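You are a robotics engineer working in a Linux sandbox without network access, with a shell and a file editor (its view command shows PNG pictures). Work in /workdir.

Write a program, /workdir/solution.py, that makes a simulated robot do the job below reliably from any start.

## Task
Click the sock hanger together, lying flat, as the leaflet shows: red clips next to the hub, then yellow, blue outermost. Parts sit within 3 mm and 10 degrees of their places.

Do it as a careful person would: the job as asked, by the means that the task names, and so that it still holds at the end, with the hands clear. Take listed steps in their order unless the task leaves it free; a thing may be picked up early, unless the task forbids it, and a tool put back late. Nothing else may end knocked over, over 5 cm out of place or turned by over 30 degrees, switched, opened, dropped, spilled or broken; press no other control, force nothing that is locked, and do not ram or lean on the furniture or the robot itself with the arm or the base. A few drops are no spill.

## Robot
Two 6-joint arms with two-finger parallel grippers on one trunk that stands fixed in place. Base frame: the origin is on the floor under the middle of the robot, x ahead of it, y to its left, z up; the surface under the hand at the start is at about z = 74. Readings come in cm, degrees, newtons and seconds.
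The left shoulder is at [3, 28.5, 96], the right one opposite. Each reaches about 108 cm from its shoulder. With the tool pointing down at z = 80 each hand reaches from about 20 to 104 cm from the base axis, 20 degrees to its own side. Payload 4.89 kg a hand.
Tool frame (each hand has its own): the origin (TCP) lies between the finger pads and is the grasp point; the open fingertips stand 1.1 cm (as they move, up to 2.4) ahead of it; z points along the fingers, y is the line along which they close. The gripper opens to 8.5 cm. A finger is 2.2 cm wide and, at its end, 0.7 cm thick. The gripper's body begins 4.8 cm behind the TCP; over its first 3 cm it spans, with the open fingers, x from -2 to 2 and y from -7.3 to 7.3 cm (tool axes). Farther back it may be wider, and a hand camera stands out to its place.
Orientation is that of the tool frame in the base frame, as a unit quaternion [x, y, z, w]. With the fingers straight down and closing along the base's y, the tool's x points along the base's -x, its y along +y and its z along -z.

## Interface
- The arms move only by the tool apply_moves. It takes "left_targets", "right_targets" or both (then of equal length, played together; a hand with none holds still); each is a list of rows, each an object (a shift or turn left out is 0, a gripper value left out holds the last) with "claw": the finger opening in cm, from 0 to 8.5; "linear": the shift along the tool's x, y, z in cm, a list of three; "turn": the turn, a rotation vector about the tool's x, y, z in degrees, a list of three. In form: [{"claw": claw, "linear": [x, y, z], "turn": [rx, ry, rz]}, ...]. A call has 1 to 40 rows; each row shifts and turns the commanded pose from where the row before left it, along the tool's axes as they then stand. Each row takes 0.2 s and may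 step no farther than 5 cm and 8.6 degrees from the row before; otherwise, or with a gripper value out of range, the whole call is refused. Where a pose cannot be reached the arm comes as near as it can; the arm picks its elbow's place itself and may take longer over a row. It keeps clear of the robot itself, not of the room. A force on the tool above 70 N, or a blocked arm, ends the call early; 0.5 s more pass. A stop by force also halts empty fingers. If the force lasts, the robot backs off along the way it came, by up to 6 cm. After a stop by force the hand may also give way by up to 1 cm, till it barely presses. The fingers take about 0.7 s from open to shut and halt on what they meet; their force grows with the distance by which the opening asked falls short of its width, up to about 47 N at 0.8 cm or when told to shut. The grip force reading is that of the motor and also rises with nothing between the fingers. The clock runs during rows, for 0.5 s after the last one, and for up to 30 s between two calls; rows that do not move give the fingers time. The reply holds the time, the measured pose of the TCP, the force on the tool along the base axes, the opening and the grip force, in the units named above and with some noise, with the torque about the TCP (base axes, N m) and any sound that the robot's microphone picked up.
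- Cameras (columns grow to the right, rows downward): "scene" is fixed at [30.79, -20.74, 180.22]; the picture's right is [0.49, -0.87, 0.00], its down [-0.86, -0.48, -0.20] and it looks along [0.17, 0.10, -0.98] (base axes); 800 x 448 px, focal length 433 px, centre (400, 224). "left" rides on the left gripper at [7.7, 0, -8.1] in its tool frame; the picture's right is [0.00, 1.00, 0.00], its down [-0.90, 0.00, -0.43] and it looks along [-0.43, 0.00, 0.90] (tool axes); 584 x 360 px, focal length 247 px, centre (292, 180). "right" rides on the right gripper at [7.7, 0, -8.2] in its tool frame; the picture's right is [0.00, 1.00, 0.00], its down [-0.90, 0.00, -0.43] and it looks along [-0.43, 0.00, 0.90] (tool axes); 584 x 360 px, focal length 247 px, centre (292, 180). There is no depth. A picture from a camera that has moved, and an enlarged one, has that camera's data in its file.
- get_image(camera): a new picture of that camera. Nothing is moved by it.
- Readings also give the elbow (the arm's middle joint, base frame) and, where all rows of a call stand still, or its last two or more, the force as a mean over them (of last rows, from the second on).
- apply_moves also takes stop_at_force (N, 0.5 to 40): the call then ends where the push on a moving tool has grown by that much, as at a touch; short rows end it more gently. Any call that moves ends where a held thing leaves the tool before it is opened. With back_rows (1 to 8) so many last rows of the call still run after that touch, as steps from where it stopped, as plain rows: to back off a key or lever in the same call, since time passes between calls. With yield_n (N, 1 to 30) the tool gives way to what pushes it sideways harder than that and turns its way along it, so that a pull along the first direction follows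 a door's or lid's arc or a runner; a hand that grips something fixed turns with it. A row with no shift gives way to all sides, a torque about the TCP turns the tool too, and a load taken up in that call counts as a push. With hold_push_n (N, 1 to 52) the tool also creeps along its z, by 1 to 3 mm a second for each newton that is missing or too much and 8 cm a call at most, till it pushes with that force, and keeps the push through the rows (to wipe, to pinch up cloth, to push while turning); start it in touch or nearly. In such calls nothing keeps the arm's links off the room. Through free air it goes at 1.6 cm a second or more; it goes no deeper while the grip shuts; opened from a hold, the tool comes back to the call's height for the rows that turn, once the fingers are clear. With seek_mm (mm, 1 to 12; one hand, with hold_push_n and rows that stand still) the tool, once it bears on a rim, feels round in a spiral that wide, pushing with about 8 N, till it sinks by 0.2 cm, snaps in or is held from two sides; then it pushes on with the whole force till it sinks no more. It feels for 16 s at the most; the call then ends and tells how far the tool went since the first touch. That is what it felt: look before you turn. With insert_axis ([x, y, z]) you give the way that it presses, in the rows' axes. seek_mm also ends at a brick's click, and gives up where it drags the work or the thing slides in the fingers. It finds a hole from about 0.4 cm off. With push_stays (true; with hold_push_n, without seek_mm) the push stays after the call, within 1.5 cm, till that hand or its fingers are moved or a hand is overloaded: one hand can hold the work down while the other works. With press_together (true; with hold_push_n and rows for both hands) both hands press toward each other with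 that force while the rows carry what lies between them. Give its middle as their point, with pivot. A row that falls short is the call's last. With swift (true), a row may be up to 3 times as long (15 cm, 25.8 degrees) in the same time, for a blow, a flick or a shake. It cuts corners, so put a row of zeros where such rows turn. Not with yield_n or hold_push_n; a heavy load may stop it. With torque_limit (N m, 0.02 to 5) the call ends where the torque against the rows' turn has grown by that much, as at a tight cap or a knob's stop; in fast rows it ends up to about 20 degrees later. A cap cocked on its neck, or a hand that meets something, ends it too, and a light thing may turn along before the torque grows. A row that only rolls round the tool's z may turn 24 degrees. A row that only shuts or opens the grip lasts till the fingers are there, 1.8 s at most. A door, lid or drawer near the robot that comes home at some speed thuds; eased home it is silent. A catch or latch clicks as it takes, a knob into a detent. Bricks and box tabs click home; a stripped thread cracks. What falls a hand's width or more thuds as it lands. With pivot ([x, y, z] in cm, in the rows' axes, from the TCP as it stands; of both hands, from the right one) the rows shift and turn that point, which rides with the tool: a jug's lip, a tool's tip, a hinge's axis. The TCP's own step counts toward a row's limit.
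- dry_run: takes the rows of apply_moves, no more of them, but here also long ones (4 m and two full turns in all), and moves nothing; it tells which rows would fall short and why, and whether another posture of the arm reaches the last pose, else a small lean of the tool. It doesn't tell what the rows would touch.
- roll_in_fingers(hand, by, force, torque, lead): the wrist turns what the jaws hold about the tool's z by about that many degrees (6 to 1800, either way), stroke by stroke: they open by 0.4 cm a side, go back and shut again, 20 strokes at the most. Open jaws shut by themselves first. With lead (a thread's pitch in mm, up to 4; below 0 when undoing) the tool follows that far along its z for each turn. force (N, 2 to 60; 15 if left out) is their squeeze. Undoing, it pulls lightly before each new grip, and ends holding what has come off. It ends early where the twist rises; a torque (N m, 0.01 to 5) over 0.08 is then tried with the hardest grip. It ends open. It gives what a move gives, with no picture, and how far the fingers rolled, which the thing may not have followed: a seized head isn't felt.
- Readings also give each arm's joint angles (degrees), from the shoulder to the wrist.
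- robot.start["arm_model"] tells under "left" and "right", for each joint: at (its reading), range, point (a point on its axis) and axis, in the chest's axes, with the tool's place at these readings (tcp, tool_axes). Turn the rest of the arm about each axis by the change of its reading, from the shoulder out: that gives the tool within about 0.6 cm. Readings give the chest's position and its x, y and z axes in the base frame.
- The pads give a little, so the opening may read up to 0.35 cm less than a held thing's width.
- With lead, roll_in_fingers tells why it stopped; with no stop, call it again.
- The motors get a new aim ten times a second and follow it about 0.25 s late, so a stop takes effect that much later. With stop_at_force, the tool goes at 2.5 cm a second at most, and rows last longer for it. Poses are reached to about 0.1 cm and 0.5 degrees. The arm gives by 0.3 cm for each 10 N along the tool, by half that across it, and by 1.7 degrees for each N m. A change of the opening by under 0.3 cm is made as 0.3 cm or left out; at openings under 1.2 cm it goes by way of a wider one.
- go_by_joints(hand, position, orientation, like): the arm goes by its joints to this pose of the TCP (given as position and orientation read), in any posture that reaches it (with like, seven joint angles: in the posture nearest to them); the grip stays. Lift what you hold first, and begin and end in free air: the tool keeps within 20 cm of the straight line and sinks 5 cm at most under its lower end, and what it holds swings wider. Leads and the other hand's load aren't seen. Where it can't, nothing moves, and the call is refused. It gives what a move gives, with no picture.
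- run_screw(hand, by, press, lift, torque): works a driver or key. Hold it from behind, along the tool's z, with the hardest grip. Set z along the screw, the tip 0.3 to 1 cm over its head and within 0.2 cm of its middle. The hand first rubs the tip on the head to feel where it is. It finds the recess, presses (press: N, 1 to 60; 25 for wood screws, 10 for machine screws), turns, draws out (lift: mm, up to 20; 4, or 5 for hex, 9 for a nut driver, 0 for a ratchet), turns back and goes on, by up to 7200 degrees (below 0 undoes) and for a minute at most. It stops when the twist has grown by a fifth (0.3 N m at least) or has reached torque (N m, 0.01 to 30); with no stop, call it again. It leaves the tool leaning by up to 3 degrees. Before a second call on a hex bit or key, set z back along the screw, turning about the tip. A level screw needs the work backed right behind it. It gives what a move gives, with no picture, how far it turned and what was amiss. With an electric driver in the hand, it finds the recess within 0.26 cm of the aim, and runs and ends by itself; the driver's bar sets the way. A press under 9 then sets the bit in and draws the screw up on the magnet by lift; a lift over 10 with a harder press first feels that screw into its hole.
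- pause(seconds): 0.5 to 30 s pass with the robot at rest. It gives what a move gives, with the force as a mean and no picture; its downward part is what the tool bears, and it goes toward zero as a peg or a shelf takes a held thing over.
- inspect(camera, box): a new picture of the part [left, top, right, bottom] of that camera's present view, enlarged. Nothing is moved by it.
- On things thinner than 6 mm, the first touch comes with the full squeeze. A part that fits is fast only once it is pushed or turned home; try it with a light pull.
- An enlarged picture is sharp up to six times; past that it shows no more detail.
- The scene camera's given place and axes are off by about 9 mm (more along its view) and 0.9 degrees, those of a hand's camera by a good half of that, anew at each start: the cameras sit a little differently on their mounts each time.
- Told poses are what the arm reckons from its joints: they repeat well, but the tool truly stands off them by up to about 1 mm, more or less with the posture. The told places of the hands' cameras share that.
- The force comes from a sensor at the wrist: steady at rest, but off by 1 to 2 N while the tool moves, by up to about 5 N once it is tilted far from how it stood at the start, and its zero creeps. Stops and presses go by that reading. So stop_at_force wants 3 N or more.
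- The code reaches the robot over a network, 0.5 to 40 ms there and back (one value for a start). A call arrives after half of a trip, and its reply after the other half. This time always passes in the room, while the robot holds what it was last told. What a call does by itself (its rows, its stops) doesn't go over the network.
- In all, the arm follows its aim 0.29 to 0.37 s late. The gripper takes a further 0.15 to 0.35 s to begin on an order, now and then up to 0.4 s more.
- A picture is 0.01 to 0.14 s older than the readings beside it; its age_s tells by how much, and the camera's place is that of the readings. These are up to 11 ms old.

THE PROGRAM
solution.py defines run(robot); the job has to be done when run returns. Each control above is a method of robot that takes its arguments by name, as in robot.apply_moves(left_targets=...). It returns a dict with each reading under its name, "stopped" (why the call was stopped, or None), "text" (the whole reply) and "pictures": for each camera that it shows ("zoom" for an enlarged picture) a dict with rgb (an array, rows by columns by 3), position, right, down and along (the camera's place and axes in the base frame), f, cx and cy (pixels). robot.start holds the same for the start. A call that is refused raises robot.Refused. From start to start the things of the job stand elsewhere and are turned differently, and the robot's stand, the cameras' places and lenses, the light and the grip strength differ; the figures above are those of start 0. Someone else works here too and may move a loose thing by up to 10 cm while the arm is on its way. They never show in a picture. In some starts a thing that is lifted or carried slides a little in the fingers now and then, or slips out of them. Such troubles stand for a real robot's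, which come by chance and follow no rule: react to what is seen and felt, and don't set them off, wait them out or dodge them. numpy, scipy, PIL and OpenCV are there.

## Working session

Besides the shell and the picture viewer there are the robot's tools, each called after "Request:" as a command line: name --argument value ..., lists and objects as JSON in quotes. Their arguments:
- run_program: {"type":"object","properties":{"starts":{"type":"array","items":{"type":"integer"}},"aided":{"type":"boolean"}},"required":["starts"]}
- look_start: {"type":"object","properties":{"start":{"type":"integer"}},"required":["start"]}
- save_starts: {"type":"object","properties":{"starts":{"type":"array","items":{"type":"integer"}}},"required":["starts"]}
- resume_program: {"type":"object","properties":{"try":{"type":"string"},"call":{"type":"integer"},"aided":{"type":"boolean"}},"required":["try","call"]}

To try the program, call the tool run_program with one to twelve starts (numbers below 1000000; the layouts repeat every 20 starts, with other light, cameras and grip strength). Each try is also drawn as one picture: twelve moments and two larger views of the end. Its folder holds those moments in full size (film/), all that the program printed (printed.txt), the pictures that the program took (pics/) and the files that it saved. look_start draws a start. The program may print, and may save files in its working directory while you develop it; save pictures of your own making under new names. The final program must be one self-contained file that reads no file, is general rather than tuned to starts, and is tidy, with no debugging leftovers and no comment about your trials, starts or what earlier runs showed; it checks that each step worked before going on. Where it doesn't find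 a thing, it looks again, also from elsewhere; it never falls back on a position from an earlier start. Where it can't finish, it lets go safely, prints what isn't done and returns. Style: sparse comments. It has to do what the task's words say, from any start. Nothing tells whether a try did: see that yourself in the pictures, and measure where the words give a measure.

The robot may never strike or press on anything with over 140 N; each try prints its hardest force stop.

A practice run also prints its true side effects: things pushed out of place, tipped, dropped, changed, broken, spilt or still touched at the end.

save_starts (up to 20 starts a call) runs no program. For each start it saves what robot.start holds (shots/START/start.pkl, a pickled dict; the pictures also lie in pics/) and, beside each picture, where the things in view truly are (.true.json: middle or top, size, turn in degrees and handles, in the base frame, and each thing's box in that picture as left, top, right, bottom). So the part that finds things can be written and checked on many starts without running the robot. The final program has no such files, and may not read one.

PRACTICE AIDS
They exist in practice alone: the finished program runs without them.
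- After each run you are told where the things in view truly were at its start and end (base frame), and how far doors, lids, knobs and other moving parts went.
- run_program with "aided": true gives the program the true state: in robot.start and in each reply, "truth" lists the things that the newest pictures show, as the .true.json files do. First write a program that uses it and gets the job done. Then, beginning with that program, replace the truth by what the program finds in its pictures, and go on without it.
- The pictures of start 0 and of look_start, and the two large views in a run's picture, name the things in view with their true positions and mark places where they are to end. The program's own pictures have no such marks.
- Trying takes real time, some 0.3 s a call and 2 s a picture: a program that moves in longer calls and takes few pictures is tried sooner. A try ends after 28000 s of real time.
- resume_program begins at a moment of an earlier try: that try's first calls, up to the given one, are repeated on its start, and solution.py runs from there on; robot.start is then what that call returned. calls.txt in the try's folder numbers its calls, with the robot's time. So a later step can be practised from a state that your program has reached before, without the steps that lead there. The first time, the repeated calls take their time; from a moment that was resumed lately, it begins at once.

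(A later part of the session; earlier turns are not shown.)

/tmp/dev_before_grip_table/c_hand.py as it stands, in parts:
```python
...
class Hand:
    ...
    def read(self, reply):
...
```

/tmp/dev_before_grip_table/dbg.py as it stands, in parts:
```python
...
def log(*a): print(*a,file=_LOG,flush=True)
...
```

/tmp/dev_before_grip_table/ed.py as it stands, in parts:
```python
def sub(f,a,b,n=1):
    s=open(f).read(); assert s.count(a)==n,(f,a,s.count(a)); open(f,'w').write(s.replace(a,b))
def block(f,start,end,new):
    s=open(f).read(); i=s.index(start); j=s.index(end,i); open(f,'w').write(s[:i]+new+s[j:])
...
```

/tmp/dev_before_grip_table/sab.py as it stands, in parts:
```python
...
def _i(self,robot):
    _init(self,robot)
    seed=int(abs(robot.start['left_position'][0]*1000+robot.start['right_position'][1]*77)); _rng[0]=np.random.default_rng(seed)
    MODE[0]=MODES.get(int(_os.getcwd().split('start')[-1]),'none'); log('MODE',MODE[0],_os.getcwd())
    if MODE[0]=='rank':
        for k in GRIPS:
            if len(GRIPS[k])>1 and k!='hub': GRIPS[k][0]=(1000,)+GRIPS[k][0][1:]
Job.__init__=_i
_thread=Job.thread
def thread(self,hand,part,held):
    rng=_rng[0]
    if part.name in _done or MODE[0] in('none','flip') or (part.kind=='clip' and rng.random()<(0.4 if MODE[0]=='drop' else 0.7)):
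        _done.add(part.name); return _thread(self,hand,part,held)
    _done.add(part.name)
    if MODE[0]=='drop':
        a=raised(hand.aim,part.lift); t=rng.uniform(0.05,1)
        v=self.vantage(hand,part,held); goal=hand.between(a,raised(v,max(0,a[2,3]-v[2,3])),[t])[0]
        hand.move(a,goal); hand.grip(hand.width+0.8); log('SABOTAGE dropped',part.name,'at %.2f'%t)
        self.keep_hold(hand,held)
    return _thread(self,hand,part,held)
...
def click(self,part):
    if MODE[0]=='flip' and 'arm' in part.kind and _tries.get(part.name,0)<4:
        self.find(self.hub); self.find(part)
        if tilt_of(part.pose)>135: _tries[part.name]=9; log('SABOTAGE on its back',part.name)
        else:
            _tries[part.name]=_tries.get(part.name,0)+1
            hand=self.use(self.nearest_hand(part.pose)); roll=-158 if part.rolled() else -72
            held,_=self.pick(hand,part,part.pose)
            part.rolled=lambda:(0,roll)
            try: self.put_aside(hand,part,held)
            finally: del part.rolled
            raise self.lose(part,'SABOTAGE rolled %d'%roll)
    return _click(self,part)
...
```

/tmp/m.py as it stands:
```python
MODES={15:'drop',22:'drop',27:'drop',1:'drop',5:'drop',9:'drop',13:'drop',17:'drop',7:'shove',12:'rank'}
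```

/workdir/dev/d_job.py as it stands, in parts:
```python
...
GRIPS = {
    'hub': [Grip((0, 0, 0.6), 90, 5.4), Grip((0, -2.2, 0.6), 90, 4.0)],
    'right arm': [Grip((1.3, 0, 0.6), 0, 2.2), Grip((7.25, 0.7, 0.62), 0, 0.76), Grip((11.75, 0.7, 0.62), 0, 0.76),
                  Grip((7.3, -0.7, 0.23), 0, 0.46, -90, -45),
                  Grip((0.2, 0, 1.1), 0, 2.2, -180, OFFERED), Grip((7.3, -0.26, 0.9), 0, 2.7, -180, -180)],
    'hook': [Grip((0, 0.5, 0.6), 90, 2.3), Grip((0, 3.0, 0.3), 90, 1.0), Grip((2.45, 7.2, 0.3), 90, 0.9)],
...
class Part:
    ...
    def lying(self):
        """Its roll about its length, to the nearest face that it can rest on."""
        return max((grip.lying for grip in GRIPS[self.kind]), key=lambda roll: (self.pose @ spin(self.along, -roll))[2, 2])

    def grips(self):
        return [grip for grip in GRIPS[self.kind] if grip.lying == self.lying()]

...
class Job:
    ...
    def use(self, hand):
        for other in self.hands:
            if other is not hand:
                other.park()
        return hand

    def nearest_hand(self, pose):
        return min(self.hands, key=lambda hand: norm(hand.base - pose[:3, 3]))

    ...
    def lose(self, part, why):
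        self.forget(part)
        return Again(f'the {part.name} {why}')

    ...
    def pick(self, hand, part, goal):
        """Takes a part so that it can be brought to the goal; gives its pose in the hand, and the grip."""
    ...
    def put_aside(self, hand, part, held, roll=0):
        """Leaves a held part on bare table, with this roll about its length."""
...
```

```bash
cd /workdir && cat dev/c_hand.py dev/b_vis.py
```

```text
# ---------------------------------------------------------------- moving

def tool_at(p, yaw=0.0):
    return frame(p, yaw) @ DOWN


def upright(tool):
    return tool_at(tool[:3, 3], yaw_of(tool @ DOWN))


class Hand:
    def __init__(self, robot, name, table):
        self.robot, self.name, self.table = robot, name, table
        self.fix, self.snaps, self.holding = np.eye(4), 0, None
        self.read(robot.start)
        self.aim = self.pose
        self.first = View(robot.start['pictures'][name], self.fix)
        self.mount = inv(self.pose) @ self.first.told

        model = robot.start['arm_model'][name]
        points, axes = np.array([*model['point'], model['tcp']]), np.array(model['axis'])
        in_plane = points - np.outer(points @ axes[1], axes[1])
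        self.base = points[0] + robot.start['chest position']
        self.side = np.sign(self.base[1])
        self.offset = (points[-1] - points[0]) @ axes[1]
        self.span = norm(in_plane[3] - in_plane[1]) + norm(in_plane[4] - in_plane[3])
        self.wrist = norm((in_plane[-1] - in_plane[4])[:2]), (in_plane[4] - in_plane[-1])[2]
        self.roll_limit = min(np.abs(model['range'][-1])) - 8

    def read(self, reply):
        self.reply = reply
        quat = reply[self.name + '_orientation']
        self.pose = frame(reply[self.name + '_position'], rot=Rotation.from_quat(quat).as_matrix())
        self.width = reply[self.name + '_gripper_width']
        self.force = np.array(reply[self.name + '_wrist_force'])
        self.snaps += any(line.startswith('heard') and ('snap' in line or 'click' in line)
                          for line in reply['text'].splitlines())
        return reply

    def heading(self, p):
        d = p[:2] - self.base[:2]
        return (np.arctan2(d[1], d[0]) - np.arcsin(np.clip(self.offset / norm(d), -1, 1))) / DEG

    def roll(self, pose):
        """The last joint's turn from the middle of its range, with the tool pointing down."""
        return wrap(yaw_of(pose @ DOWN) - self.heading(pose[:3, 3]))

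    def spare_reach(self, p):
        d = np.asarray(p) - self.base
        out = np.sqrt(np.maximum(d[..., 0] ** 2 + d[..., 1] ** 2 - self.offset ** 2, 0)) - self.wrist[0]
        return 0.98 * self.span - np.hypot(out, d[..., 2] + self.wrist[1])

    def reaches(self, pose):
        return self.spare_reach(pose[:3, 3]) > 0 and abs(self.roll(pose)) < self.roll_limit

    def between(self, a, b, shares):
        """Poses on the way from a to b, turning the way round that the last joint allows."""
        turn = self.roll(b) - self.roll(a) + self.heading(b[:3, 3]) - self.heading(a[:3, 3])
        lean_a, lean_b = gap(inv(upright(a)) @ a), gap(inv(upright(b)) @ b)
        return [tool_at(a[:3, 3] + t * (b[:3, 3] - a[:3, 3]), yaw_of(a @ DOWN) + t * turn)
                @ nudge(lean_a + t * (lean_b - lean_a)) for t in shares]

    def path(self, goals):
        poses = [self.aim]
        for goal in goals:
            marks = self.between(poses[-1], goal, np.linspace(0, 1, 5))
            moves = np.array([gap(inv(a) @ b) for a, b in zip(marks, marks[1:])])
            rows = max(norm(moves[:, :3], axis=1).sum() / 3.5, norm(moves[:, 3:], axis=1).sum() / (6.5 * DEG))
            t = np.linspace(0, 1, int(np.ceil(rows - 0.02)) + 2)[1:]
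            poses += self.between(poses[-1], goal, t - 0.25 * np.sin(2 * np.pi * t) / (2 * np.pi))
        return poses[1:]

    def play(self, poses, claw=None, **options):
        for first in range(0, len(poses), 40):
            rows, aim = [], self.aim
            for pose in poses[first:first + 40]:
                d = gap(inv(aim) @ pose)
                rows.append({'linear': d[:3].tolist(), 'turn': (d[3:] / DEG).tolist()})
                if claw is not None:
                    rows[-1]['claw'] = float(claw)
                aim = pose
            reply = self.read(self.robot.apply_moves(**{self.name + '_targets': rows}, **options))
            self.aim = self.pose if reply['stopped'] else aim
            if reply['stopped']:
                break
        return reply

    def move(self, *goals, claw=None):
        """Moves through free air and comes to rest; says whether it got there."""
        reply = self.play(self.path(goals) + [goals[-1]] * 2, claw)
        miss = gap(inv(self.aim) @ self.pose)
        there = norm(miss[:3]) < 0.5 and norm(miss[3:]) < 2 * DEG
        self.aim = self.aim @ nudge(miss * (0.3 if there else 1))
        return there and not reply['stopped']

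    def travel(self, goal, claw=None):
        """Goes up first and comes down last."""
        z = max(self.aim[2, 3], goal[2, 3], self.table + 7.5)
        legs = [raised(T, z - T[2, 3]) for T in (self.aim, goal) if z > T[2, 3] + 0.3]
        return self.move(*legs, goal, claw=claw)

    def feel(self, goal, newtons):
        """Moves slowly until it is there or meets this force; says whether something stopped it."""
        n = int(np.ceil(norm(goal[:3, 3] - self.aim[:3, 3]) / 0.25 + 0.01))
        poses = self.between(self.aim, goal, np.linspace(0, 1, n + 1)[1:])
        return bool(self.play(poses, stop_at_force=newtons)['stopped'])

    def grip(self, width):
        self.play([self.aim] * 3, width)

    def park(self):
        home = tool_at((45, 50 * self.side, self.table + 32))
        if norm(home[:3, 3] - self.aim[:3, 3]) > 2:
            self.travel(home)

    def preview(self, tool):
        """The view that the camera would have from this pose of the tool."""
        view = copy.copy(self.first)
        view.pose, view.blockers = tool @ self.mount @ self.fix, [(gripper_shape(self.width), tool)]
        return view

    def look(self, points=None):
        """A picture from this hand's camera, enlarged to the given points."""
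        if points is None:
            picture = self.robot.get_image(camera=self.name)['pictures'][self.name]
        else:
            size = np.array(self.first.rgb.shape[1::-1])
            u = np.clip(self.preview(self.pose).project(points), 0, size)
            half = size / 2 * np.clip(((np.ptp(u, axis=0) + 16) / size).max(), 1 / 6, 1)
            middle = np.clip((u.min(0) + u.max(0)) / 2, half, size - half)
            box = [round(v) for v in (*(middle - half), *(middle + half))]
            picture = self.robot.inspect(camera=self.name, box=box)['pictures']['zoom']
        view = View(picture, self.fix)
        view.tool = view.told @ inv(self.mount)
        view.blockers.append((gripper_shape(self.width), view.tool))
        return view


# ---------------------------------------------------------------- seeing

CELL = 0.25
# How far a fit may shift (cm) and turn (rad) a part from where it is expected.
FIRM = (0.05, 0.05, 0.02, 0.005, 0.005, 0.02)
FLAT = (2, 2, 0.03, 0.01, 0.01, 0.3)
LEVEL = (2, 2, 0.6, 0.03, 0.03, 0.3)
LOOSE = (2, 2, 0.6, 0.1, 0.1, 0.3)
GRID = np.dstack(np.meshgrid(np.arange(20, 105, CELL), np.arange(-75, 75, CELL), indexing='ij'))


def square(side):
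    return np.ones((side, side), np.uint8)


def stamp(pieces, size=GRID.shape[:2], origin=GRID[0, 0]):
    """The cells that these shapes cover, seen from above."""
    canvas = np.zeros(size, np.uint8)
    for shape, pose in pieces:
        for outline in shape.outlines:
            corners = np.round((at(pose, outline)[:, :2] - origin)[:, ::-1] / CELL * 8).astype(np.int32)
            cv2.fillConvexPoly(canvas, cv2.convexHull(corners), 1, shift=3)
    return canvas


def distances(cells):
    """For each marked cell, how far it is to the nearest unmarked one."""
    return CELL * cv2.distanceTransform(cells.astype(np.uint8), cv2.DIST_L2, 5)


def read_map(cells, points):
    k = np.clip(np.round((points[..., :2] - GRID[0, 0]) / CELL).astype(int), 0, np.array(cells.shape) - 1)
    return cells[k[..., 0], k[..., 1]]


def tint(rgb, colour):
    """How strongly pixels show a colour; near zero or below for wood and grey."""
    r, g, b = np.moveaxis(np.asarray(rgb, np.float32), -1, 0)
    light = np.maximum(np.maximum(r, g), b) + 25
    if colour == 'teal':
        return (g - r - np.maximum(b - g, 0) - np.maximum(g - b, 0) / 2) / light
    if colour == 'blue':
        return (np.minimum(b - r, 2 * (b - g))) / light
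    if colour == 'red':
        return (r - g - np.abs(g - b)) / light
    if colour == 'yellow':
        return (g - b - 1.5 * np.abs(r - g)) / light
    dark = np.minimum(r, b) + 25
    return np.log(dark / 280) / 2 + 0.6 * dark / light


class View:
    """A picture with its camera's pose, and the shapes that stand in the way."""

    def __init__(self, picture, fix, blockers=()):
        self.rgb, self.f = picture['rgb'], picture['f']
        self.centre = np.array([picture['cx'], picture['cy']]) - 0.5
        axes = np.array([picture['right'], picture['down'], picture['along']]).T
        self.told = frame(picture['position'], rot=Rotation.from_matrix(axes).as_matrix())
        self.pose = self.told @ fix
        self.blockers = list(blockers)
        c = self.rgb.astype(np.float32)
        self.tones = cv2.GaussianBlur(np.dstack(
            [c.mean(2), 1.5 * (c[..., 0] - c[..., 1]), 1.5 * (c[..., 2] - c[..., :2].mean(2))]), (0, 0), 0.8)

    def pixel(self, in_camera):
        return self.f * in_camera[..., :2] / np.maximum(in_camera[..., 2:], 0.5) + self.centre

    def project(self, points):
        return self.pixel(at(inv(self.pose), points))

    def scale(self, point):
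        return self.f / max(1.0, at(inv(self.pose), point)[2])

    def shows(self, points, blockers=()):
        u, (h, w) = self.project(points), self.rgb.shape[:2]
        ok = (u[:, 0] > 4) & (u[:, 0] < w - 5) & (u[:, 1] > 4) & (u[:, 1] < h - 5)
        for shape, pose in [*self.blockers, *blockers]:
            back = inv(pose)
            ok[ok] = ~blocked(at(back, points[ok]), at(back, self.pose[:3, 3]), shape.solids, 0.08)
        return ok

    def edges(self, shape, pose, blockers=()):
        """The edge points that should show: in the part's frame, in the picture, and their normals there."""
        to_camera = inv(self.pose) @ pose
        eye = inv(to_camera)[:3, 3]
        sight = unit(eye - shape.point)
        f1, f2 = (sight * shape.n1).sum(1), (sight * shape.n2).sum(1)
        rim, ridge = (f1 > 0) != (f2 > 0), unit(shape.n1 + shape.n2)
        ok = (np.maximum(f1, f2) > 0.12) & (rim | (shape.rounding == 0))
        ok[ok] = ~blocked((shape.point + 0.03 * ridge + 0.02 * sight)[ok], eye, shape.solids)
        graze = unit(np.cross(shape.along, sight))
        graze *= np.sign((graze * ridge).sum(1))[:, None]
        points = shape.point + shape.rounding[:, None] * (graze - shape.n1 - shape.n2)
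        ok[ok] = self.shows(at(pose, points[ok]), blockers)
        u = self.pixel(at(to_camera, points[ok]))
        t = unit(self.pixel(at(to_camera, (points + 0.01 * shape.along)[ok])) - u)
        return points[ok], u, np.c_[-t[:, 1], t[:, 0]]

    def steps(self, u, normal, reach):
        """Offset and strength of the likeliest step in tone along each normal."""
        k = int(np.ceil(reach)) + 2
        s, side = np.arange(-k, k + 1.0), normal[:, ::-1] * (-1, 1)
        profile = 0
        for shift in (-2, 0, 2):
            grid = ((u + shift * side)[:, None] + s[:, None] * normal[:, None]).astype(np.float32)
            profile = profile + cv2.remap(self.tones, grid, None, cv2.INTER_LINEAR, borderMode=cv2.BORDER_REPLICATE)
        slope = norm(profile[:, 2:] - profile[:, :-2], axis=2) / 6
        a, b, c, s = slope[:, :-2], slope[:, 1:-1], slope[:, 2:], s[2:-2]
        merit = np.where((b >= a) & (b > c) & (b > 2), np.sqrt(b) * np.exp(-(s / reach) ** 2), 0)
        pick = np.arange(len(u)), merit.argmax(1)
        a, b, c = a[pick], b[pick], c[pick]
        return s[pick[1]] + np.clip((a - c) / 2 / np.minimum(a - 2 * b + c, -1e-6), -0.5, 0.5), b * (merit[pick] > 0)

    def colour_at(self, points):
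        u = np.round(self.project(points[self.shows(points)])).astype(int)
        return np.median(self.rgb[u[:, 1], u[:, 0]], axis=0) if len(u) else None

    def scan(self, shape, guess, shifts, turns, grain, blockers=(), keep=3):
        """The poses, among these shifts and turns of a guess, whose edges best match the picture."""
        blur = max(0.8, 0.5 * grain * self.scale(at(guess, shape.middle)))
        smooth = cv2.GaussianBlur(self.tones, (0, 0), blur)
        gx, gy = (cv2.Sobel(smooth, cv2.CV_32F, *d) * (blur + 0.6) / 8 for d in ((1, 0), (0, 1)))
        tensor = np.dstack([(gx * gx - gy * gy).sum(2), 2 * (gx * gy).sum(2)])
        found = []
        for turn in turns:
            pose = turn @ guess
            points, _, n = self.edges(shape, pose, blockers)
            if len(points) < 20:
                continue
            every = slice(None, None, 1 + len(points) // 250)
            points, n = at(pose, points[every]), n[every]
            grid = self.project(points[None] + shifts[:, None]).astype(np.float32)
            t = cv2.remap(tensor, grid, None, cv2.INTER_LINEAR)
            across = t[..., 0] * (n[:, 0] ** 2 - n[:, 1] ** 2) + t[..., 1] * 2 * n[:, 0] * n[:, 1]
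            across = np.sqrt(np.maximum(across, 0))
            merit = (across / (across + 10)).mean(1)
            found += [(merit[k], frame(shifts[k]) @ pose) for k in np.argsort(-merit)[:12]]
        best = []
        for _, pose in sorted(found, key=lambda item: -item[0]):
            if all(norm(at(pose, shape.corners) - at(other, shape.corners), axis=1).mean() > 2.5 * grain for other in best):
                best.append(pose)
            if len(best) == keep:
                break
        return best

    def fit(self, shape, pose, prior, spread, blockers=(), reaches=(0.2, 0.14, 0.1, 0.07, 0.05, 0.05)):
        """Pulls a pose onto the picture's edges; spread says how far it may leave the prior."""
        stiff = np.diag(np.asarray(spread, float) ** -2)
        for reach in reaches:
            points, u, n = self.edges(shape, pose, blockers)
            if len(points) < 20:
                return Match(pose, 0.0, np.zeros((6, 6)), len(points))
            to_camera = inv(self.pose) @ pose
            q = at(to_camera, points)
            k = self.f / np.median(q[:, 2])
            offset, strength = self.steps(u, n, max(1.5, reach * k))
            pull = (np.c_[n, -(n * q[:, :2]).sum(1) / q[:, 2]] * self.f / q[:, 2:]) @ to_camera[:3, :3]
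            J, move, soft = np.c_[pull, np.cross(points, pull)], np.zeros(6), max(0.7, 0.3 * reach * k)
            for power in (0.5, 0.5, 1, 2, 2):
                w = np.minimum(strength / 12, 1) / (1 + ((offset - J @ move) / soft) ** 2) ** power / (3 * soft) ** 2
                info = J.T @ (w[:, None] * J)
                move = np.linalg.solve(info + stiff, J.T @ (w * offset) - stiff @ gap(inv(prior) @ pose))
            pose = pose @ nudge(move)
        agree = (strength > 0) & (np.abs(offset - J @ move) < max(1.0, 0.025 * k))
        return Match(pose, agree.mean(), info, len(points))

    def best(self, shape, guesses, grain, spread, blockers):
        reaches = (2 * grain, 1.4 * grain, grain, 0.1, 0.07, 0.05, 0.05)
        matches = [self.fit(shape, pose, pose, spread, blockers, reaches) for pose in guesses]
        return likeliest(matches)

    def find(self, shape, guess, span=0.8, yaws=(0, -3, 3), spread=FLAT, blockers=()):
        """The best match for a part that lies about as guessed."""
        middle = at(guess, shape.middle)
        grain = max(0.1, span / 12, 1.5 / self.scale(middle))
        line = np.arange(-np.ceil(span / grain), np.ceil(span / grain) + 1) * grain
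        shifts = np.array([(x, y, 0) for x in line for y in line])
        turns = [about(middle, frame(yaw=yaw)) for yaw in yaws]
        return self.best(shape, self.scan(shape, guess, shifts, turns, grain, blockers), grain, spread, blockers)

    def find_held(self, shape, held, spread=FIRM):
        """The best match for a part between the pads, which it may have slid or pivoted along."""
        guess = self.tool @ held
        match = self.best(shape, [guess], 0.1, spread, ())
        if match.score > 0.92:
            return match
        match = match.unless(self.best(shape, [guess], 0.1, LOOSE, ()))
        if match.score > 0.8:
            return match
        line = np.arange(-12, 13) * 0.12
        shifts = np.array([(x, 0, z) for x in line for z in line[8:]]) @ self.tool[:3, :3].T
        turns = [self.tool @ spin('y', pitch) @ inv(self.tool) for pitch in range(-30, 31, 3)]
        return match.unless(self.best(shape, self.scan(shape, guess, shifts, turns, 0.12, keep=6), 0.12, LOOSE, ()))

    def plan(self, z):
        """The picture laid out on the grid at this height, and the cells that it shows."""
        points = np.dstack([GRID, np.full(GRID.shape[:2], z)])
        rgb = cv2.remap(self.rgb, self.project(points).astype(np.float32), None, cv2.INTER_LINEAR)
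        seen = self.shows(points[::2, ::2].reshape(-1, 3)).reshape(len(GRID) // 2, -1).astype(np.uint8)
        return rgb, cv2.erode(cv2.resize(seen, GRID.shape[1::-1]), square(3)) > 0

    def spot(self, shape, colour, z, ignore, keep=3):
        """Rough poses where the picture has this colour in this outline, likeliest first."""
        rgb, seen = self.plan(z + 0.8)
        seen &= ~ignore
        if seen.sum() < 500:
            return []
        shade = tint(rgb, colour)
        usual = np.median(shade[seen])
        shade = np.clip(shade - (usual if colour == 'white' else max(usual, 0.03)), 0, 0.6 if colour == 'white' else 0.3) * seen
        half = int(shape.radius / CELL) + 6
        poses = [frame(yaw=yaw) @ frame(-shape.middle * (1, 1, 0))
                 for yaw in np.linspace(0, 360, 1 if colour == 'white' else int(9 * shape.radius), endpoint=False)]
        top, which = np.full(seen.shape, -1.0), np.zeros(seen.shape, int)
        for k, pose in enumerate(poses):
            inside = stamp([(shape, pose)], (2 * half + 1,) * 2, -half * CELL)
            ring = cv2.dilate(inside, square(7)) - cv2.dilate(inside, square(3))
            merit = cv2.filter2D(shade, -1, inside / inside.sum() - ring / ring.sum())
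            which[merit > top] = k
            top = np.maximum(top, merit)
        found = []
        while len(found) < keep and top.max() > 0.05:
            cell = np.unravel_index(top.argmax(), top.shape)
            found.append((top[cell], frame((*GRID[cell], z)) @ poses[which[cell]]))
            top[cv2.dilate(stamp([(shape, found[-1][1])]), square(9)) > 0] = -1
        return found

    def wood(self, z):
        """The cells that show the table top's warm colour, and those where an edge runs."""
        rgb, seen = self.plan(z)
        c = cv2.GaussianBlur(rgb.astype(np.float32), (0, 0), 1.2)
        fingers = (c.max(2) < 55) & (cv2.erode(seen.astype(np.uint8), square(33)) == 0)
        seen = cv2.erode((seen & ~fingers).astype(np.uint8), square(13)) > 0
        warmth = (c[..., 0] + c[..., 1] - 2 * c[..., 2]) / (c[..., 0] + c[..., 1] + 30)
        light = np.log(c.mean(2) + 20)
        slope = np.hypot(cv2.Sobel(light, cv2.CV_32F, 1, 0), cv2.Sobel(light, cv2.CV_32F, 0, 1)) / 8
        usual = np.percentile(warmth[seen & (norm(GRID - (58, 0), axis=2) < 30)], 70)
        return seen & (warmth > 0.7 * usual), seen & (slope > 0.07)


class Match:
    def __init__(self, pose, score, info, count):
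        self.pose, self.score, self.info, self.count = pose, score, info, count
        self.evidence = (score - 0.4) * np.sqrt(count)

    def unless(self, other):
        """This match, unless the other is clearly better."""
        return other if other.evidence > self.evidence + 1.2 else self


def likeliest(matches):
    return max(matches, key=lambda match: match.evidence, default=Match(np.eye(4), 0.0, np.zeros((6, 6)), 0))
```

```bash
cd /workdir && cat dev/a_geom.py; cat lg.sh; cat dev/tr.py; cat dev/ed.py; cat dev/mont.py
```

```text
"""Clicks the sock hanger together. Lengths are in cm, forces in N; poses are 4x4 matrices."""
import copy
from collections import namedtuple

import cv2
import numpy as np
from numpy.linalg import inv, norm
from scipy.optimize import least_squares
from scipy.spatial import ConvexHull
from scipy.spatial.transform import Rotation

UP = np.array([0.0, 0.0, 1.0])
DOWN = np.diag([-1.0, 1.0, -1.0, 1.0])
DEG = np.pi / 180


def unit(v):
    v = np.asarray(v, float)
    return v / (norm(v, axis=-1, keepdims=True) + 1e-12)


def frame(p=(0, 0, 0), yaw=0.0, rot=None):
    T = np.eye(4)
    T[:3, 3] = p
    T[:3, :3] = Rotation.from_rotvec(UP * yaw * DEG).as_matrix() if rot is None else rot
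    return T


def nudge(d):
    return frame(d[:3], rot=Rotation.from_rotvec(d[3:]).as_matrix())


def spin(axis, degrees):
    return frame(rot=Rotation.from_euler(axis, degrees, degrees=True).as_matrix())


def gap(T):
    return np.r_[T[:3, 3], Rotation.from_matrix(T[:3, :3]).as_rotvec()]


def at(T, points):
    return np.asarray(points, float) @ T[:3, :3].T + T[:3, 3]


def raised(T, dz):
    return frame((0, 0, dz)) @ T


def yaw_of(T):
    return np.arctan2(T[1, 0] - T[0, 1], T[0, 0] + T[1, 1]) / DEG


def tilt_of(T):
    return np.arccos(np.clip(T[2, 2], -1, 1)) / DEG


def levelled(T, z):
    return frame((*T[:2, 3], z), yaw_of(T))


def about(point, turn):
    return frame(point) @ turn @ frame(-np.asarray(point))


def wrap(degrees):
    return (degrees + 180) % 360 - 180


def rect(x0, x1, y0, y1):
    (x0, x1), (y0, y1) = sorted((x0, x1)), sorted((y0, y1))
    return [(x0, y0), (x1, y0), (x1, y1), (x0, y1)]


# ---------------------------------------------------------------- shapes of the parts

class Shape:
    """Points on a part's edges, with the faces that meet there, and its convex pieces."""

    def __init__(self):
        self.rows, self.solids, self.outlines = [], [], []

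    def edge(self, a, b, n1, n2, rounding=0.0, pitch=0.15):
        a, b = np.array(a, float), np.array(b, float)
        length = norm(b - a)
        n = max(1, round((length - 2 * rounding) / (pitch if length < 4 else 2 * pitch)))
        end = min(0.3, (rounding + 0.04) / length)
        for t in end + (1 - 2 * end) * (np.arange(n) + 0.5) / n:
            self.rows.append(np.r_[a + t * (b - a), unit(b - a), unit(n1), unit(n2), rounding])

    def ring(self, centre, radius, n1, n2, n, rounding=0.0, arc=(0, 360)):
        for a in (arc[0] + (arc[1] - arc[0]) * (np.arange(n) + 0.5) / n) * DEG:
            out = np.array([np.cos(a), np.sin(a), 0])
            faces = [unit(k[0] * out + k[1] * UP) for k in (n1, n2)]
            self.rows.append(np.r_[centre + radius * out, np.cross(UP, out), faces[0], faces[1], rounding])

    def prism(self, poly, z0, z1, rounding=0.0, inset=0.0, edges='top bottom posts', roof=(0, 1)):
        low = np.c_[np.array(poly, float), np.full(len(poly), z0)]
        out = np.cross(unit(np.roll(low, -1, 0) - low), UP)
        before = np.roll(out, 1, 0)
        high = low + UP * (z1 - z0) - inset * (out + before) / (1 + (out * before).sum(1))[:, None]
        side = unit(out * (z1 - z0) + UP * inset)
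        for i in range(len(low)):
            j = (i + 1) % len(low)
            if 'top' in edges:
                self.edge(high[i], high[j], out[i] * roof[0] + UP * roof[1], side[i], rounding)
            if 'bottom' in edges:
                self.edge(low[i], low[j], -UP, side[i], rounding)
            if 'posts' in edges:
                self.edge(low[i], high[i], side[i - 1], side[i], rounding)
        self.solids.append(np.r_[np.c_[side, (side * low).sum(1)], [[0, 0, 1, z1], [0, 0, -1, -z0]]])
        self.outlines.append(np.r_[low, high])

    def stud(self, x, y, hx, hy, z0, z1, z2, chamfer):
        base = rect(x - hx, x + hx, y - hy, y + hy)
        self.prism(base, z0, z1, roof=(z2 - z1, chamfer))
        self.prism(base, z1, z2, inset=chamfer, edges='top')

    def tab(self, x0, x1, y0, y1, hx, hy, z0, z1):
        """A block with an eye through it at the origin."""
        self.prism(rect(x0, x1, y0, y1), z0, z1, 0.1)
        self.solids.pop()
        for bar in ((x0, -hx, y0, y1), (hx, x1, y0, y1), (x0, x1, y0, -hy), (x0, x1, hy, y1)):
            self.prism(rect(*bar), z0, z1, edges='')
        corners = np.array(rect(-hx, hx, -hy, hy))
        for a, b in zip(corners, np.roll(corners, -1, 0)):
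            for z, face in ((z1, UP), (z0, -UP)):
                self.edge([*a, z], [*b, z], face, [*-(a + b), 0], pitch=0.07)

    def disc(self, radius, z0, z1, n, chamfer=0.0):
        self.ring(UP * z0, radius, (0, -1), (1, 0), n)
        self.ring(UP * (z1 - chamfer), radius, (1, 0), (1, 1) if chamfer else (0, 1), n)
        if chamfer:
            self.ring(UP * z1, radius - chamfer, (0, 1), (1, 1), n // 3)
        a = np.arange(16) * np.pi / 8
        self.prism(radius * np.c_[np.cos(a), np.sin(a)], z0, z1 - chamfer, edges='')

    def finish(self):
        rows = np.array(self.rows)
        self.point, self.along, self.n1, self.n2 = (rows[:, k:k + 3] for k in (0, 3, 6, 9))
        self.rounding = rows[:, 12]
        self.corners = np.concatenate(self.outlines)
        self.middle = (self.corners.min(0) + self.corners.max(0)) / 2
        self.radius = norm((self.corners - self.middle)[:, :2], axis=1).max()
        return self


def joined(pieces):
    s = Shape()
    for shape, T in pieces:
        turn = T[:3, :3].T
        s.rows += list(np.c_[at(T, shape.point), shape.along @ turn, shape.n1 @ turn, shape.n2 @ turn, shape.rounding])
        s.solids += [np.c_[p[:, :3] @ turn, p[:, 3] + p[:, :3] @ turn @ T[:3, 3]] for p in shape.solids]
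        s.outlines += [at(T, outline) for outline in shape.outlines]
    return s.finish()


def hub_shape():
    s = Shape()
    s.disc(3.5, 0, 0.445, 72)
    s.disc(0.4, 0.445, 2.1, 12, 0.12)
    for x, y in ((2.1, 0), (-2.1, 0), (0, 2.4)):
        s.stud(x, y, 0.6, 0.45, 0.445, 1.16, 1.35, 0.115)
    s.prism([(2, -1.4), (-2, -1.4), (-2, -2.6), (-1.07, -3.15), (0, -3.34), (1.07, -3.15), (2, -2.6)], 0.445, 1.42, 0.1)
    return s.finish()


def arm_shape(side):
    s = Shape()
    s.tab(*sorted((-1.2 * side, 2 * side)), -1.1, 1.1, 0.65, 0.5, 0.49, 1.4)
    near, far = 1.6 * side, 15.8 * side
    s.prism(rect(near, far, -1.6, 1.08), 0, 0.46, 0.1, edges='bottom')
    s.edge((near, -1.6, 0.46), (far, -1.6, 0.46), UP, (0, -1, 0), 0.1)
    s.edge((far, -1.6, 0.46), (far, 0.3, 0.46), UP, (side, 0, 0), 0.1)
    s.edge((near, -1.6, 0.46), (near, -1.1, 0.46), UP, (-side, 0, 0), 0.1)
    s.prism(rect(1.9 * side, far, 0.32, 1.08), 0, 1.35, 0.1, edges='top posts')
    for x in (5, 9.5, 14):
        s.stud(x * side, -0.8, 0.354, 0.354, 0.46, 1.035, 1.19, 0.1)
    return s.finish()


def hook_shape():
    s = Shape()
    s.tab(-1.15, 1.15, -1.15, 1.6, 0.65, 0.5, 0.49, 1.4)
    s.prism(rect(-0.49, 0.49, 1.5, 5.08), 0.03, 1.14, 0.1)
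    for z, k in ((0.03, -1), (1.14, 1)):
        s.ring((0, 7.23, z), 2.9, (1, 0), (0, k), 50, 0.1, (-75, 170))
        s.ring((0, 7.23, z), 2.0, (-1, 0), (0, k), 40, 0.1, (-80, 170))
    arc = np.linspace(-90, 174, 12) * DEG
    for a, b in zip(arc, arc[1:]):
        piece = ((2.05, a), (2.9, a), (2.9, b), (2.05, b))
        s.prism([(r * np.cos(t), 7.2 + r * np.sin(t)) for r, t in piece], 0, 1.14, edges='')
    return s.finish()


def cover_shape():
    s = Shape()
    s.disc(2.71, 0, 1.01, 72, 0.2)
    return s.finish()


def clip_shape():
    s = Shape()
    s.tab(-0.9, 0.9, -1.2, 0.85, 0.4, 0.4, 0.47, 1.16)
    body = [(-0.9, -1.1), (-0.9, -4.82), (-0.55, -7), (0.55, -7), (0.9, -4.82), (0.9, -1.1)]
    s.prism(body, 0, 1.16, edges='bottom posts')
    for a, b in zip(body, body[1:]):
        s.edge((*a, 1.16), (*b, 1.16), UP, (b[1] - a[1], a[0] - b[0], 0))
    for k in (1, -1):
        for z, face in ((1.16, UP), (0, -UP)):
            s.edge((0.466 * k, -1.1, z), (0.25 * k, -3.3, z), face, (-k, 0, 0))
    s.ring((0, -3.6, 1.16), 0.32, (1, 0), (0, 1), 12)
    return s.finish()


SHAPES = {'hub': hub_shape(), 'left arm': arm_shape(-1), 'right arm': arm_shape(1),
          'hook': hook_shape(), 'cover': cover_shape(), 'clip': clip_shape()}


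def tip(width):
    """How far the fingertips stand ahead of the TCP at this opening."""
    return np.sqrt(5.75 ** 2 - (width / 2 - 0.55) ** 2) - 3.32


def gripper_shape(width):
    s, end, half = Shape(), tip(width), width / 2
    for k in (1, -1):
        s.prism(rect(-1.1, 1.1, k * half, k * (half + 0.75)), end - 3.9, end, edges='')
        s.prism(rect(-0.9, 0.9, k * (half + 0.7), k * (half + 1.4)), end - 4, end - 0.6, edges='')
        link = [(x, k * y, z) for x in (-1.5, 1.5)
                for y, z in ((half + 0.2, end - 3.8), (half + 4, end - 3.8), (0.6, -6), (7.5, -6))]
        s.solids.append(ConvexHull(link).equations * (1, 1, 1, -1))
    s.prism(rect(-2, 2, -7.5, 7.5), -14, -4.8, edges='')
    return s


def blocked(points, eye, solids, grow=0.0):
    """Which of the points the solids hide from the eye."""
    hit, ray = np.zeros(len(points), bool), eye - points
    for planes in solids:
        room, rate = planes[:, 3] + grow - points @ planes[:, :3].T, ray @ planes[:, :3].T
        t = room / np.where(np.abs(rate) < 1e-9, 1e-9, rate)
        hit |= np.where(rate < 0, t, 0).max(1) < np.where(rate >= 0, t, 1).min(1)
    return hit


#!/bin/bash
sed 's/stopped in row [0-9]* ([a-z]* hand): the force on the tool changed.*/FORCE/; s/stopped in row [0-9]* ([a-z]* hand): \(.\{30\}\).*/\1/; s/<click<mount//; s/<mount<do//; s/  */ /g' /workdir/runs/$1/log.txt | cut -c1-${W:-150}
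import sys,numpy as np
for l in open(sys.argv[1]):
    t=l.split(); f=lambda i,n:np.array(t[i:i+n],float)
    H,L,R,K,C=f(2,3),f(6,3),f(10,3),f(14,3),f(18,12).reshape(6,2)
    def loc(p,yaw):
        a=np.radians(yaw); return (p-H[:2])@np.array([[np.cos(a),-np.sin(a)],[np.sin(a),np.cos(a)]])
    c=loc(C,H[2]); c=c[np.argsort(c[:,0])]
    e=c-np.c_[[-16.1,-11.6,-7.1,7.1,11.6,16.1],[-3.875]*6]
    arms=loc(np.array([L[:2],R[:2]]),H[2])-[(-9.4,-0.25),(9.4,-0.25)]
    print(t[0],'clip dy mm',np.round(e[:,1]*10,1),'dx',np.round(e[:,0]*10,1),'arms',np.round(arms[:,1]*10,1),'hook',np.round((loc(K[:2],H[2])-(0,6.85))*10,1),'yaw',L[2]-H[2],R[2]-H[2],'worst %.1f'%(10*np.hypot(*e.T).max()))
def sub(f,a,b,n=1):
    s=open(f).read(); assert s.count(a)==n,(f,a,s.count(a)); open(f,'w').write(s.replace(a,b))
def block(f,start,end,new):
    s=open(f).read(); i=s.index(start); j=s.index(end,i); open(f,'w').write(s[:i]+new+s[j:])
A,B,C,D,G=['/workdir/dev/%s.py'%n for n in('a_geom','b_vis','c_hand','d_job','dbg')]
import sys
from PIL import Image
out=sys.argv[1]; cols=int(sys.argv[2]); rot=int(sys.argv[3]); fs=sys.argv[4:]
ims=[Image.open(f).convert('RGB').rotate(rot,expand=True) for f in fs]
w=max(i.width for i in ims); h=max(i.height for i in ims)
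W=Image.new('RGB',(w*cols,h*((len(ims)+cols-1)//cols)))
for k,i in enumerate(ims): W.paste(i,((k%cols)*w,(k//cols)*h))
W.save(out)
```

```bash
cd /workdir && sed -n 262,322p dev/d_job.py; diff /tmp/dev_before_grip_table/d_job.py dev/d_job.py | head -220
```

```text
        shape, others = self.whole(part), self.others(*self.hanger() if part.mounted else [part])
        others += [(gripper_shape(other.width), other.pose) for other in self.hands if other.holding]
        view = hand.look(at(part.pose, shape.point))
        match = likeliest(view.find(shape, levelled(part.pose, hand.table + z), 1.4, blockers=others)
                          for z in ([part.place[2, 3]] if part.mounted else [TRAY_FLOOR, 0]))
        if match.score < 0.9 and not part.mounted:
            match = match.unless(view.find(shape, part.pose, 1.4, spread=LOOSE, blockers=others))
            if part.kind == 'clip':  # it looks much the same from beneath, but would then hover or be sunk
                flipped = view.find(shape, match.pose @ about(shape.middle, spin('y', 180)), spread=LOOSE, blockers=others)
                match = max(match, flipped, key=lambda way: view.best(
                    shape, [self.supported(hand, part, way.pose)], 0.1, FLAT, others).evidence)
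        if not self.credible(view, part, match):
            raise self.lose(part, 'is not where it was')
        self.place(part, self.settled(hand, part, match.pose))

    def room(self, pieces):
        """For each cell, the distance to these pieces or to the end of the bare table."""
        return distances(self.bare & (1 - stamp(pieces)))

    def near_leaflet(self, hand, tools, points):
        points = np.concatenate([at(tool, np.r_[points, HAND_CORNERS]) for tool in tools])
        return (read_map(self.leaflet, points + (1.5, 0, 0)) > np.maximum(points[:, 2] - hand.table, 0.5)).any()

    # ------------------------------------------------------------ getting ready

    def calibrate(self, hand):
        """Finds how the camera sits, from views all round the hub and a touch of the table."""
        hub, seen = self.hub, []
        self.find(hub)
        self.use(hand)
        for yaw, ahead, height in ((0, 3, 12.5), (-70, 5, 7.5), (70, 5, 7.5), (0, 0, 7.5)):
            hand.travel(tool_at(hub.pose[:3, 3] + at(frame(yaw=yaw), (ahead, 0, height)), yaw), 8.5)
            view = hand.look(at(hub.pose, hub.shape.corners * 1.6))
            match = likeliest(view.find(hub.shape, frame(depth * view.pose[:3, 2]) @ hub.pose, 2.2, (0, -4, 4), LEVEL)
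                              for depth in range(-3, 4))
            if match.score < 0.6:
                raise self.lose(hub, 'is not where it was')
            cover = inv(match.info + 0.01 * np.eye(6)) + np.diag([0.02] * 3 + [0.001] * 3) ** 2
            seen.append((view.told, inv(view.pose) @ match.pose, np.linalg.cholesky(inv(cover)).T))

        def hub_pose(x):
            return levelled(hub.pose, hand.table) @ frame((x[6], x[7], 0), x[8])

        def errors(x):
            return np.concatenate([x[:6] / (1, 1, 1, 0.02, 0.02, 0.02)] +
                                  [weight @ gap(inv(told @ nudge(x[:6]) @ part) @ hub_pose(x)) for told, part, weight in seen])

        result = least_squares(errors, np.zeros(9))
        if np.abs(result.fun).max() > 8:
            raise self.lose(hub, 'did not lie still')

        spots = GRID[self.room(self.others()) > 3.5]
        spot = spots[norm(spots - hub.pose[:2, 3] + (7, 0), axis=1).argmin()]
        touch = tool_at((*spot, hand.table + tip(0)))
        hand.travel(raised(touch, 2), 0)
        touched = hand.feel(raised(touch, -2), 4)
        rise = hand.pose[2, 3] - touch[2, 3]
        hand.move(raised(touch, 5))
        if not touched:
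            raise Again('the table was not felt')
        hand.fix = inv(hand.mount) @ frame((0, 0, -rise)) @ hand.mount @ nudge(result.x[:6])
7c7,11
< # Ways to take a part: x, y, height of the fingertips, yaw, width. The first is close enough to the eye to press with.
---
> OFFERED = -130  # the roll at which an arm that lay on its back goes from hand to hand
> 
> # Ways to take a part, the best first; the very first is close enough to the eye to press with. A part that has
> # rolled about its length is taken as it is lying, and turned back as far as the roll for leaving it.
> Grip = namedtuple('Grip', 'fingertips yaw width lying leaving', defaults=(0, 0))
9,22c13,22
<     'hub': [(0, 0, 0.6, 90, 5.4), (0, -2.2, 0.6, 90, 4.0)],
<     'right arm': [(1.3, 0, 0.6, 0, 2.2), (7.25, 0.7, 0.62, 0, 0.76), (11.75, 0.7, 0.62, 0, 0.76)],
<     'left arm': [(-1.3, 0, 0.6, 0, 2.2), (-7.25, 0.7, 0.62, 0, 0.76), (-11.75, 0.7, 0.62, 0, 0.76)],
<     'hook': [(0, 0.5, 0.6, 90, 2.3), (0, 3.0, 0.3, 90, 1.0), (2.45, 7.2, 0.3, 90, 0.9)],
<     'cover': [(0, 0, 0.25, 90, 5.4)],
<     'clip': [(0, -0.5, 0.6, 90, 1.8), (0, -3.4, 0.4, 90, 1.8), (0, -3.07, 0.3, 0, 7.87)],
< }
< # For a part that has rolled over: its roll about its length, the roll at which it is given up again,
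< # and its grip: the point for the fingertips, yaw, width.
< ROLLED = {
<     'right arm': [(-90, -45, (7.3, -0.7, 0.23), 0, 0.46), (-180, -130, (0.2, 0, 1.1), 0, 2.2)],
<     'left arm': [(-90, -45, (-7.3, -0.7, 0.23), 0, 0.46), (-180, -130, (-0.2, 0, 1.1), 0, 2.2)],
<     'clip': [(-90, -45, (0.3, -3, 0.58), 90, 1.18), (90, 45, (-0.3, -3, 0.58), 90, 1.18),
<              (-180, -110, (0, -3.07, 0.9), 0, 7.87)],
---
>     'hub': [Grip((0, 0, 0.6), 90, 5.4), Grip((0, -2.2, 0.6), 90, 4.0)],
>     'right arm': [Grip((1.3, 0, 0.6), 0, 2.2), Grip((7.25, 0.7, 0.62), 0, 0.76), Grip((11.75, 0.7, 0.62), 0, 0.76),
>                   Grip((7.3, -0.7, 0.23), 0, 0.46, -90, -45),
>                   Grip((0.2, 0, 1.1), 0, 2.2, -180, OFFERED), Grip((7.3, -0.26, 0.9), 0, 2.7, -180, -180)],
>     'hook': [Grip((0, 0.5, 0.6), 90, 2.3), Grip((0, 3.0, 0.3), 90, 1.0), Grip((2.45, 7.2, 0.3), 90, 0.9)],
>     'cover': [Grip((0, 0, 0.25), 90, 5.4)],
>     'clip': [Grip((0, -0.5, 0.6), 90, 1.8), Grip((0, -3.4, 0.4), 90, 1.8), Grip((0, -3.07, 0.3), 0, 7.87),
>              Grip((0.3, -3, 0.58), 90, 1.18, -90, -45), Grip((-0.3, -3, 0.58), 90, 1.18, 90, 45),
>              Grip((0, -3.07, 0.9), 0, 7.87, -180, -110),
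>              Grip((0, -3.4, 0.7), 90, 1.8, -180, -180), Grip((0, -0.3, 0.9), 90, 1.8, -180, -180)],
23a24
> GRIPS['left arm'] = [grip._replace(fingertips=np.multiply(grip.fingertips, (-1, 1, 1))) for grip in GRIPS['right arm']]
55c56
<         for roll in (0, -20, 20, *(way[0] for way in ROLLED.get(self.kind, ()))):
---
>         for roll in sorted({-20, 20, *(grip.lying for grip in GRIPS[self.kind])}):
60,63c61,63
<     def rolled(self):
<         """The entry of ROLLED for the way it lies, or None if it is right side up."""
<         return max([None, *ROLLED.get(self.kind, ())],
<                    key=lambda way: (self.pose @ spin(self.along, -way[0] if way else 0))[2, 2])
---
>     def lying(self):
>         """Its roll about its length, to the nearest face that it can rest on."""
>         return max((grip.lying for grip in GRIPS[self.kind]), key=lambda roll: (self.pose @ spin(self.along, -roll))[2, 2])
66,70c66,71
<         if not self.rolled():
<             return [(tool_at((x, y, z + tip(width)), yaw), width) for x, y, z, yaw, width in GRIPS[self.kind]]
<         roll, _, point, yaw, width = self.rolled()
<         turn = spin(self.along, roll)
<         return [(inv(turn) @ tool_at(at(turn, point) + tip(width) * UP, yaw), width)]
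---
>         return [grip for grip in GRIPS[self.kind] if grip.lying == self.lying()]
> 
>     def tool(self, grip):
>         """The tool's pose for a grip, in the part's frame."""
>         turn = spin(self.along, grip.lying)
>         return inv(turn) @ tool_at(at(turn, grip.fingertips) + tip(grip.width) * UP, grip.yaw)
194c195
<                 yaws = range(0, 360, 10) if shape is SHAPES['hub'] else (0, -4, 4, 180, 176, 184)
---
>                 yaws = range(0, 360, 10) if shape is SHAPES['hub'] else [*range(-4, 5, 2), *range(176, 185, 2)]
211c212,213
<         rgb = view.colour_at(part.shape, match.pose)
---
>         legs = at(match.pose, [(x, y, 0.6) for x in (-0.6, 0.6) for y in (0.6, -0.7, -2.5, -3.5, -4.5)])
>         rgb = view.colour_at(legs + 0.55 * UP)
219c221,223
<         return view.find(twin, match.pose @ frame(part.shape.middle - twin.middle), spread=LOOSE).evidence > match.evidence
---
>         guesses = [match.pose @ frame(part.shape.middle) @ turn @ frame(-twin.middle)
>                    for turn in (np.eye(4), *(spin(axis, 180) for axis in 'xyz'))]
>         return any(view.find(twin, guess, spread=LOOSE).evidence > match.evidence for guess in guesses)
363,365c367,369
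<             for rank, (way, width) in enumerate(part.grips()):
<                 for grip in (way, way @ spin('z', 180)):
<                     start, end = part.pose @ frame(yaw=turn) @ grip, goal @ grip
---
>             for rank, grip in enumerate(part.grips()):
>                 for way in (part.tool(grip), part.tool(grip) @ spin('z', 180)):
>                     start, end = part.pose @ frame(yaw=turn) @ way, goal @ way
368c372
<                             + 2000 * (not self.fingers_fit(part, start, width)))
---
>                             + 2000 * (not self.fingers_fit(part, start, grip.width)))
370c374
<                         options.append((cost, turn, grip, width, rank))
---
>                         options.append((cost, turn, grip, way))
377,378c381,382
<         """Grips a part; gives its pose in the hand, and whether the grip is one to press with."""
<         turn, grip, width, rank = self.choose_grip(hand, part, goal)
---
>         """Takes a part so that it can be brought to the goal; gives its pose in the hand, and the grip."""
>         turn, grip, way = self.choose_grip(hand, part, goal)
380c384
<         hand.travel(part.pose @ grip @ frame((0, 0, -6)), min(8.5, width + 1.4))
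---
>         hand.travel(part.pose @ way @ frame((0, 0, -6)), min(8.5, grip.width + 1.4))
382c386
<         tool = part.pose @ grip
---
>         tool = part.pose @ way
385c389
<         if part.misses >= (2 if part.rolled() else 6):
---
>         if part.misses >= 2 * len(part.grips()):
392c396
<             view = hand.look(at(part.pose, part.outline(grip[:3, 3])))
---
>             view = hand.look(at(part.pose, part.outline(way[:3, 3])))
394c398
<             if -0.35 < hand.width - width < 0.17 and match.score > 0.65:
---
>             if -0.35 < hand.width - grip.width < 0.17 and match.score > 0.65:
396,397c400,401
<                 return inv(view.tool) @ match.pose, rank == 0
<         self.let_go(hand, width)
---
>                 return inv(view.tool) @ match.pose, grip
>         self.let_go(hand, grip.width)
405c409,410
<         ground = self.bare if body[:, 2].min() < hand.table + TRAY_FLOOR / 2 else 1 - self.bare
---
>         low = body[body[:, 2].argmin()]
>         ground = self.bare if low[2] < hand.table + TRAY_FLOOR / 2 or read_map(self.bare, low) else 1 - self.bare
446,448c451,452
<     def put_aside(self, hand, part, held):
<         """Lays a held part on bare table. One that had rolled over is tipped back toward its bottom."""
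<         roll = part.rolled()[1] if part.rolled() else 0
---
>     def put_aside(self, hand, part, held, roll=0):
>         """Leaves a held part on bare table, with this roll about its length."""
474,480c478,489
<     def hand_over(self, giver, part):
<         """Holds out an arm that lay on its back, for the other hand to take by its edge and turn further."""
<         taker = next(hand for hand in self.hands if hand is not giver)
<         meeting = frame((self.hub.pose[0, 3] - 6, 0, giver.table + 6), 90 + 90 * giver.side)
<         meeting = meeting @ spin(part.along, part.rolled()[1]) @ frame(-part.shape.middle)
<         held, _ = self.pick(giver, part, meeting)
<         source = part.pose
---
>     def turn_up(self, hand, part):
>         """Brings a part that has rolled over nearer to lying on its bottom."""
>         meeting = frame((self.hub.pose[0, 3] - 6, 0, hand.table + 6), 90 + 90 * hand.side)
>         meeting = meeting @ spin(part.along, OFFERED) @ frame(-part.shape.middle)
>         held, grip = self.pick(hand, part, meeting if part.grips()[0].leaving == OFFERED else part.pose)
>         if grip.leaving == OFFERED:
>             giver, hand = hand, next(other for other in self.hands if other is not hand)
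>             held, grip = self.hand_over(giver, hand, held, meeting)
>         self.put_aside(hand, part, held, grip.leaving)
> 
>     def hand_over(self, giver, taker, held, meeting):
>         part = giver.holding[0]
482c491
<         part.pose = giver.pose @ held
---
>         source, part.pose = part.pose, giver.pose @ held
484c493
<             taken, _ = self.pick(taker, part, part.pose)
---
>             taken = self.pick(taker, part, part.pose)
490,498c499,500
<         self.use(taker)
<         return taker, taken
< 
<     def turn_up(self, hand, part):
<         if 'arm' in part.kind and tilt_of(part.pose) > 135:
<             hand, held = self.hand_over(hand, part)
<         else:
<             held, _ = self.pick(hand, part, part.pose)
<         self.put_aside(hand, part, held)
---
>         giver.park()
>         return taken
528c530
<         if part.rolled():
---
>         if part.lying():
531,533c533,535
<         held, firm = self.pick(hand, part, part.target())
<         snaps = hand.snaps
<         usable = hand.width < 7 and hand.reaches(tool_for(part.target(), held))
---
>         held, grip = self.pick(hand, part, part.target())
>         firm, snaps = grip is GRIPS[part.kind][0], hand.snaps
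>         usable = grip.width < 7 and hand.reaches(tool_for(part.target(), held))
541a544,546
>         if part.kind == 'clip' and not firm:
>             part.pose = part.target()
>             raise Again(f'the {part.name} is to be taken by its eye')
543c548
<             tool = part.target() @ tool_at((0, 0, part.shape.corners[:, 2].max() + tip(0)), GRIPS[part.kind][0][3])
---
>             tool = part.target() @ tool_at((0, 0, part.shape.corners[:, 2].max() + tip(0)), GRIPS[part.kind][0].yaw)
```

```bash
cd /workdir && python3 - <<'E'
exec(open('/workdir/dev/ed.py').read())
sub(D,"""        if part.kind == 'clip' and not firm:
""","""        if part.kind == 'clip' and not firm and hand.snaps == snaps:
""")
S='/workdir/dev/sab.py'
sub(S,"""    if MODE[0]=='rank':
        for k in GRIPS:
            if len(GRIPS[k])>1 and k!='hub': GRIPS[k][0]=(1000,)+GRIPS[k][0][1:]
Job.__init__=_i
""","""Job.__init__=_i
_choose=Job.choose_grip; _ranked=set()
def choose_grip(self,hand,part,goal):
    if MODE[0]=='rank' and part.name not in _ranked and not part.mounted and len(part.grips())>1:
        _ranked.add(part.name); rest=part.grips()[1:]
        if _rng[0].random()<0.35: rest=rest[-1:]
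        part.grips=lambda:rest
        try: return _choose(self,hand,part,goal)
        finally: del part.grips; log('SABOTAGE rank',part.name)
    return _choose(self,hand,part,goal)
Job.choose_grip=choose_grip
""")
sub(S,"MODE[0] in('none','flip')","MODE[0] in('none','flip','rank')")
block(S,"            hand=self.use(self.nearest_hand(part.pose)); roll=-158","            raise self.lose(part,'SABOTAGE rolled","""            hand=self.use(self.nearest_hand(part.pose)); roll=-158 if part.lying() else -72
            held,_=self.pick(hand,part,part.pose)
            self.put_aside(hand,part,held,roll)
""")
E
echo "MODES={5:'drop',19:'drop',24:'drop',22:'drop',7:'shove',12:'rank',3:'flip'}" > /tmp/m.py; ./mk.sh dev/sab.py /tmp/m.py
```

```text
1425 solution.py
```

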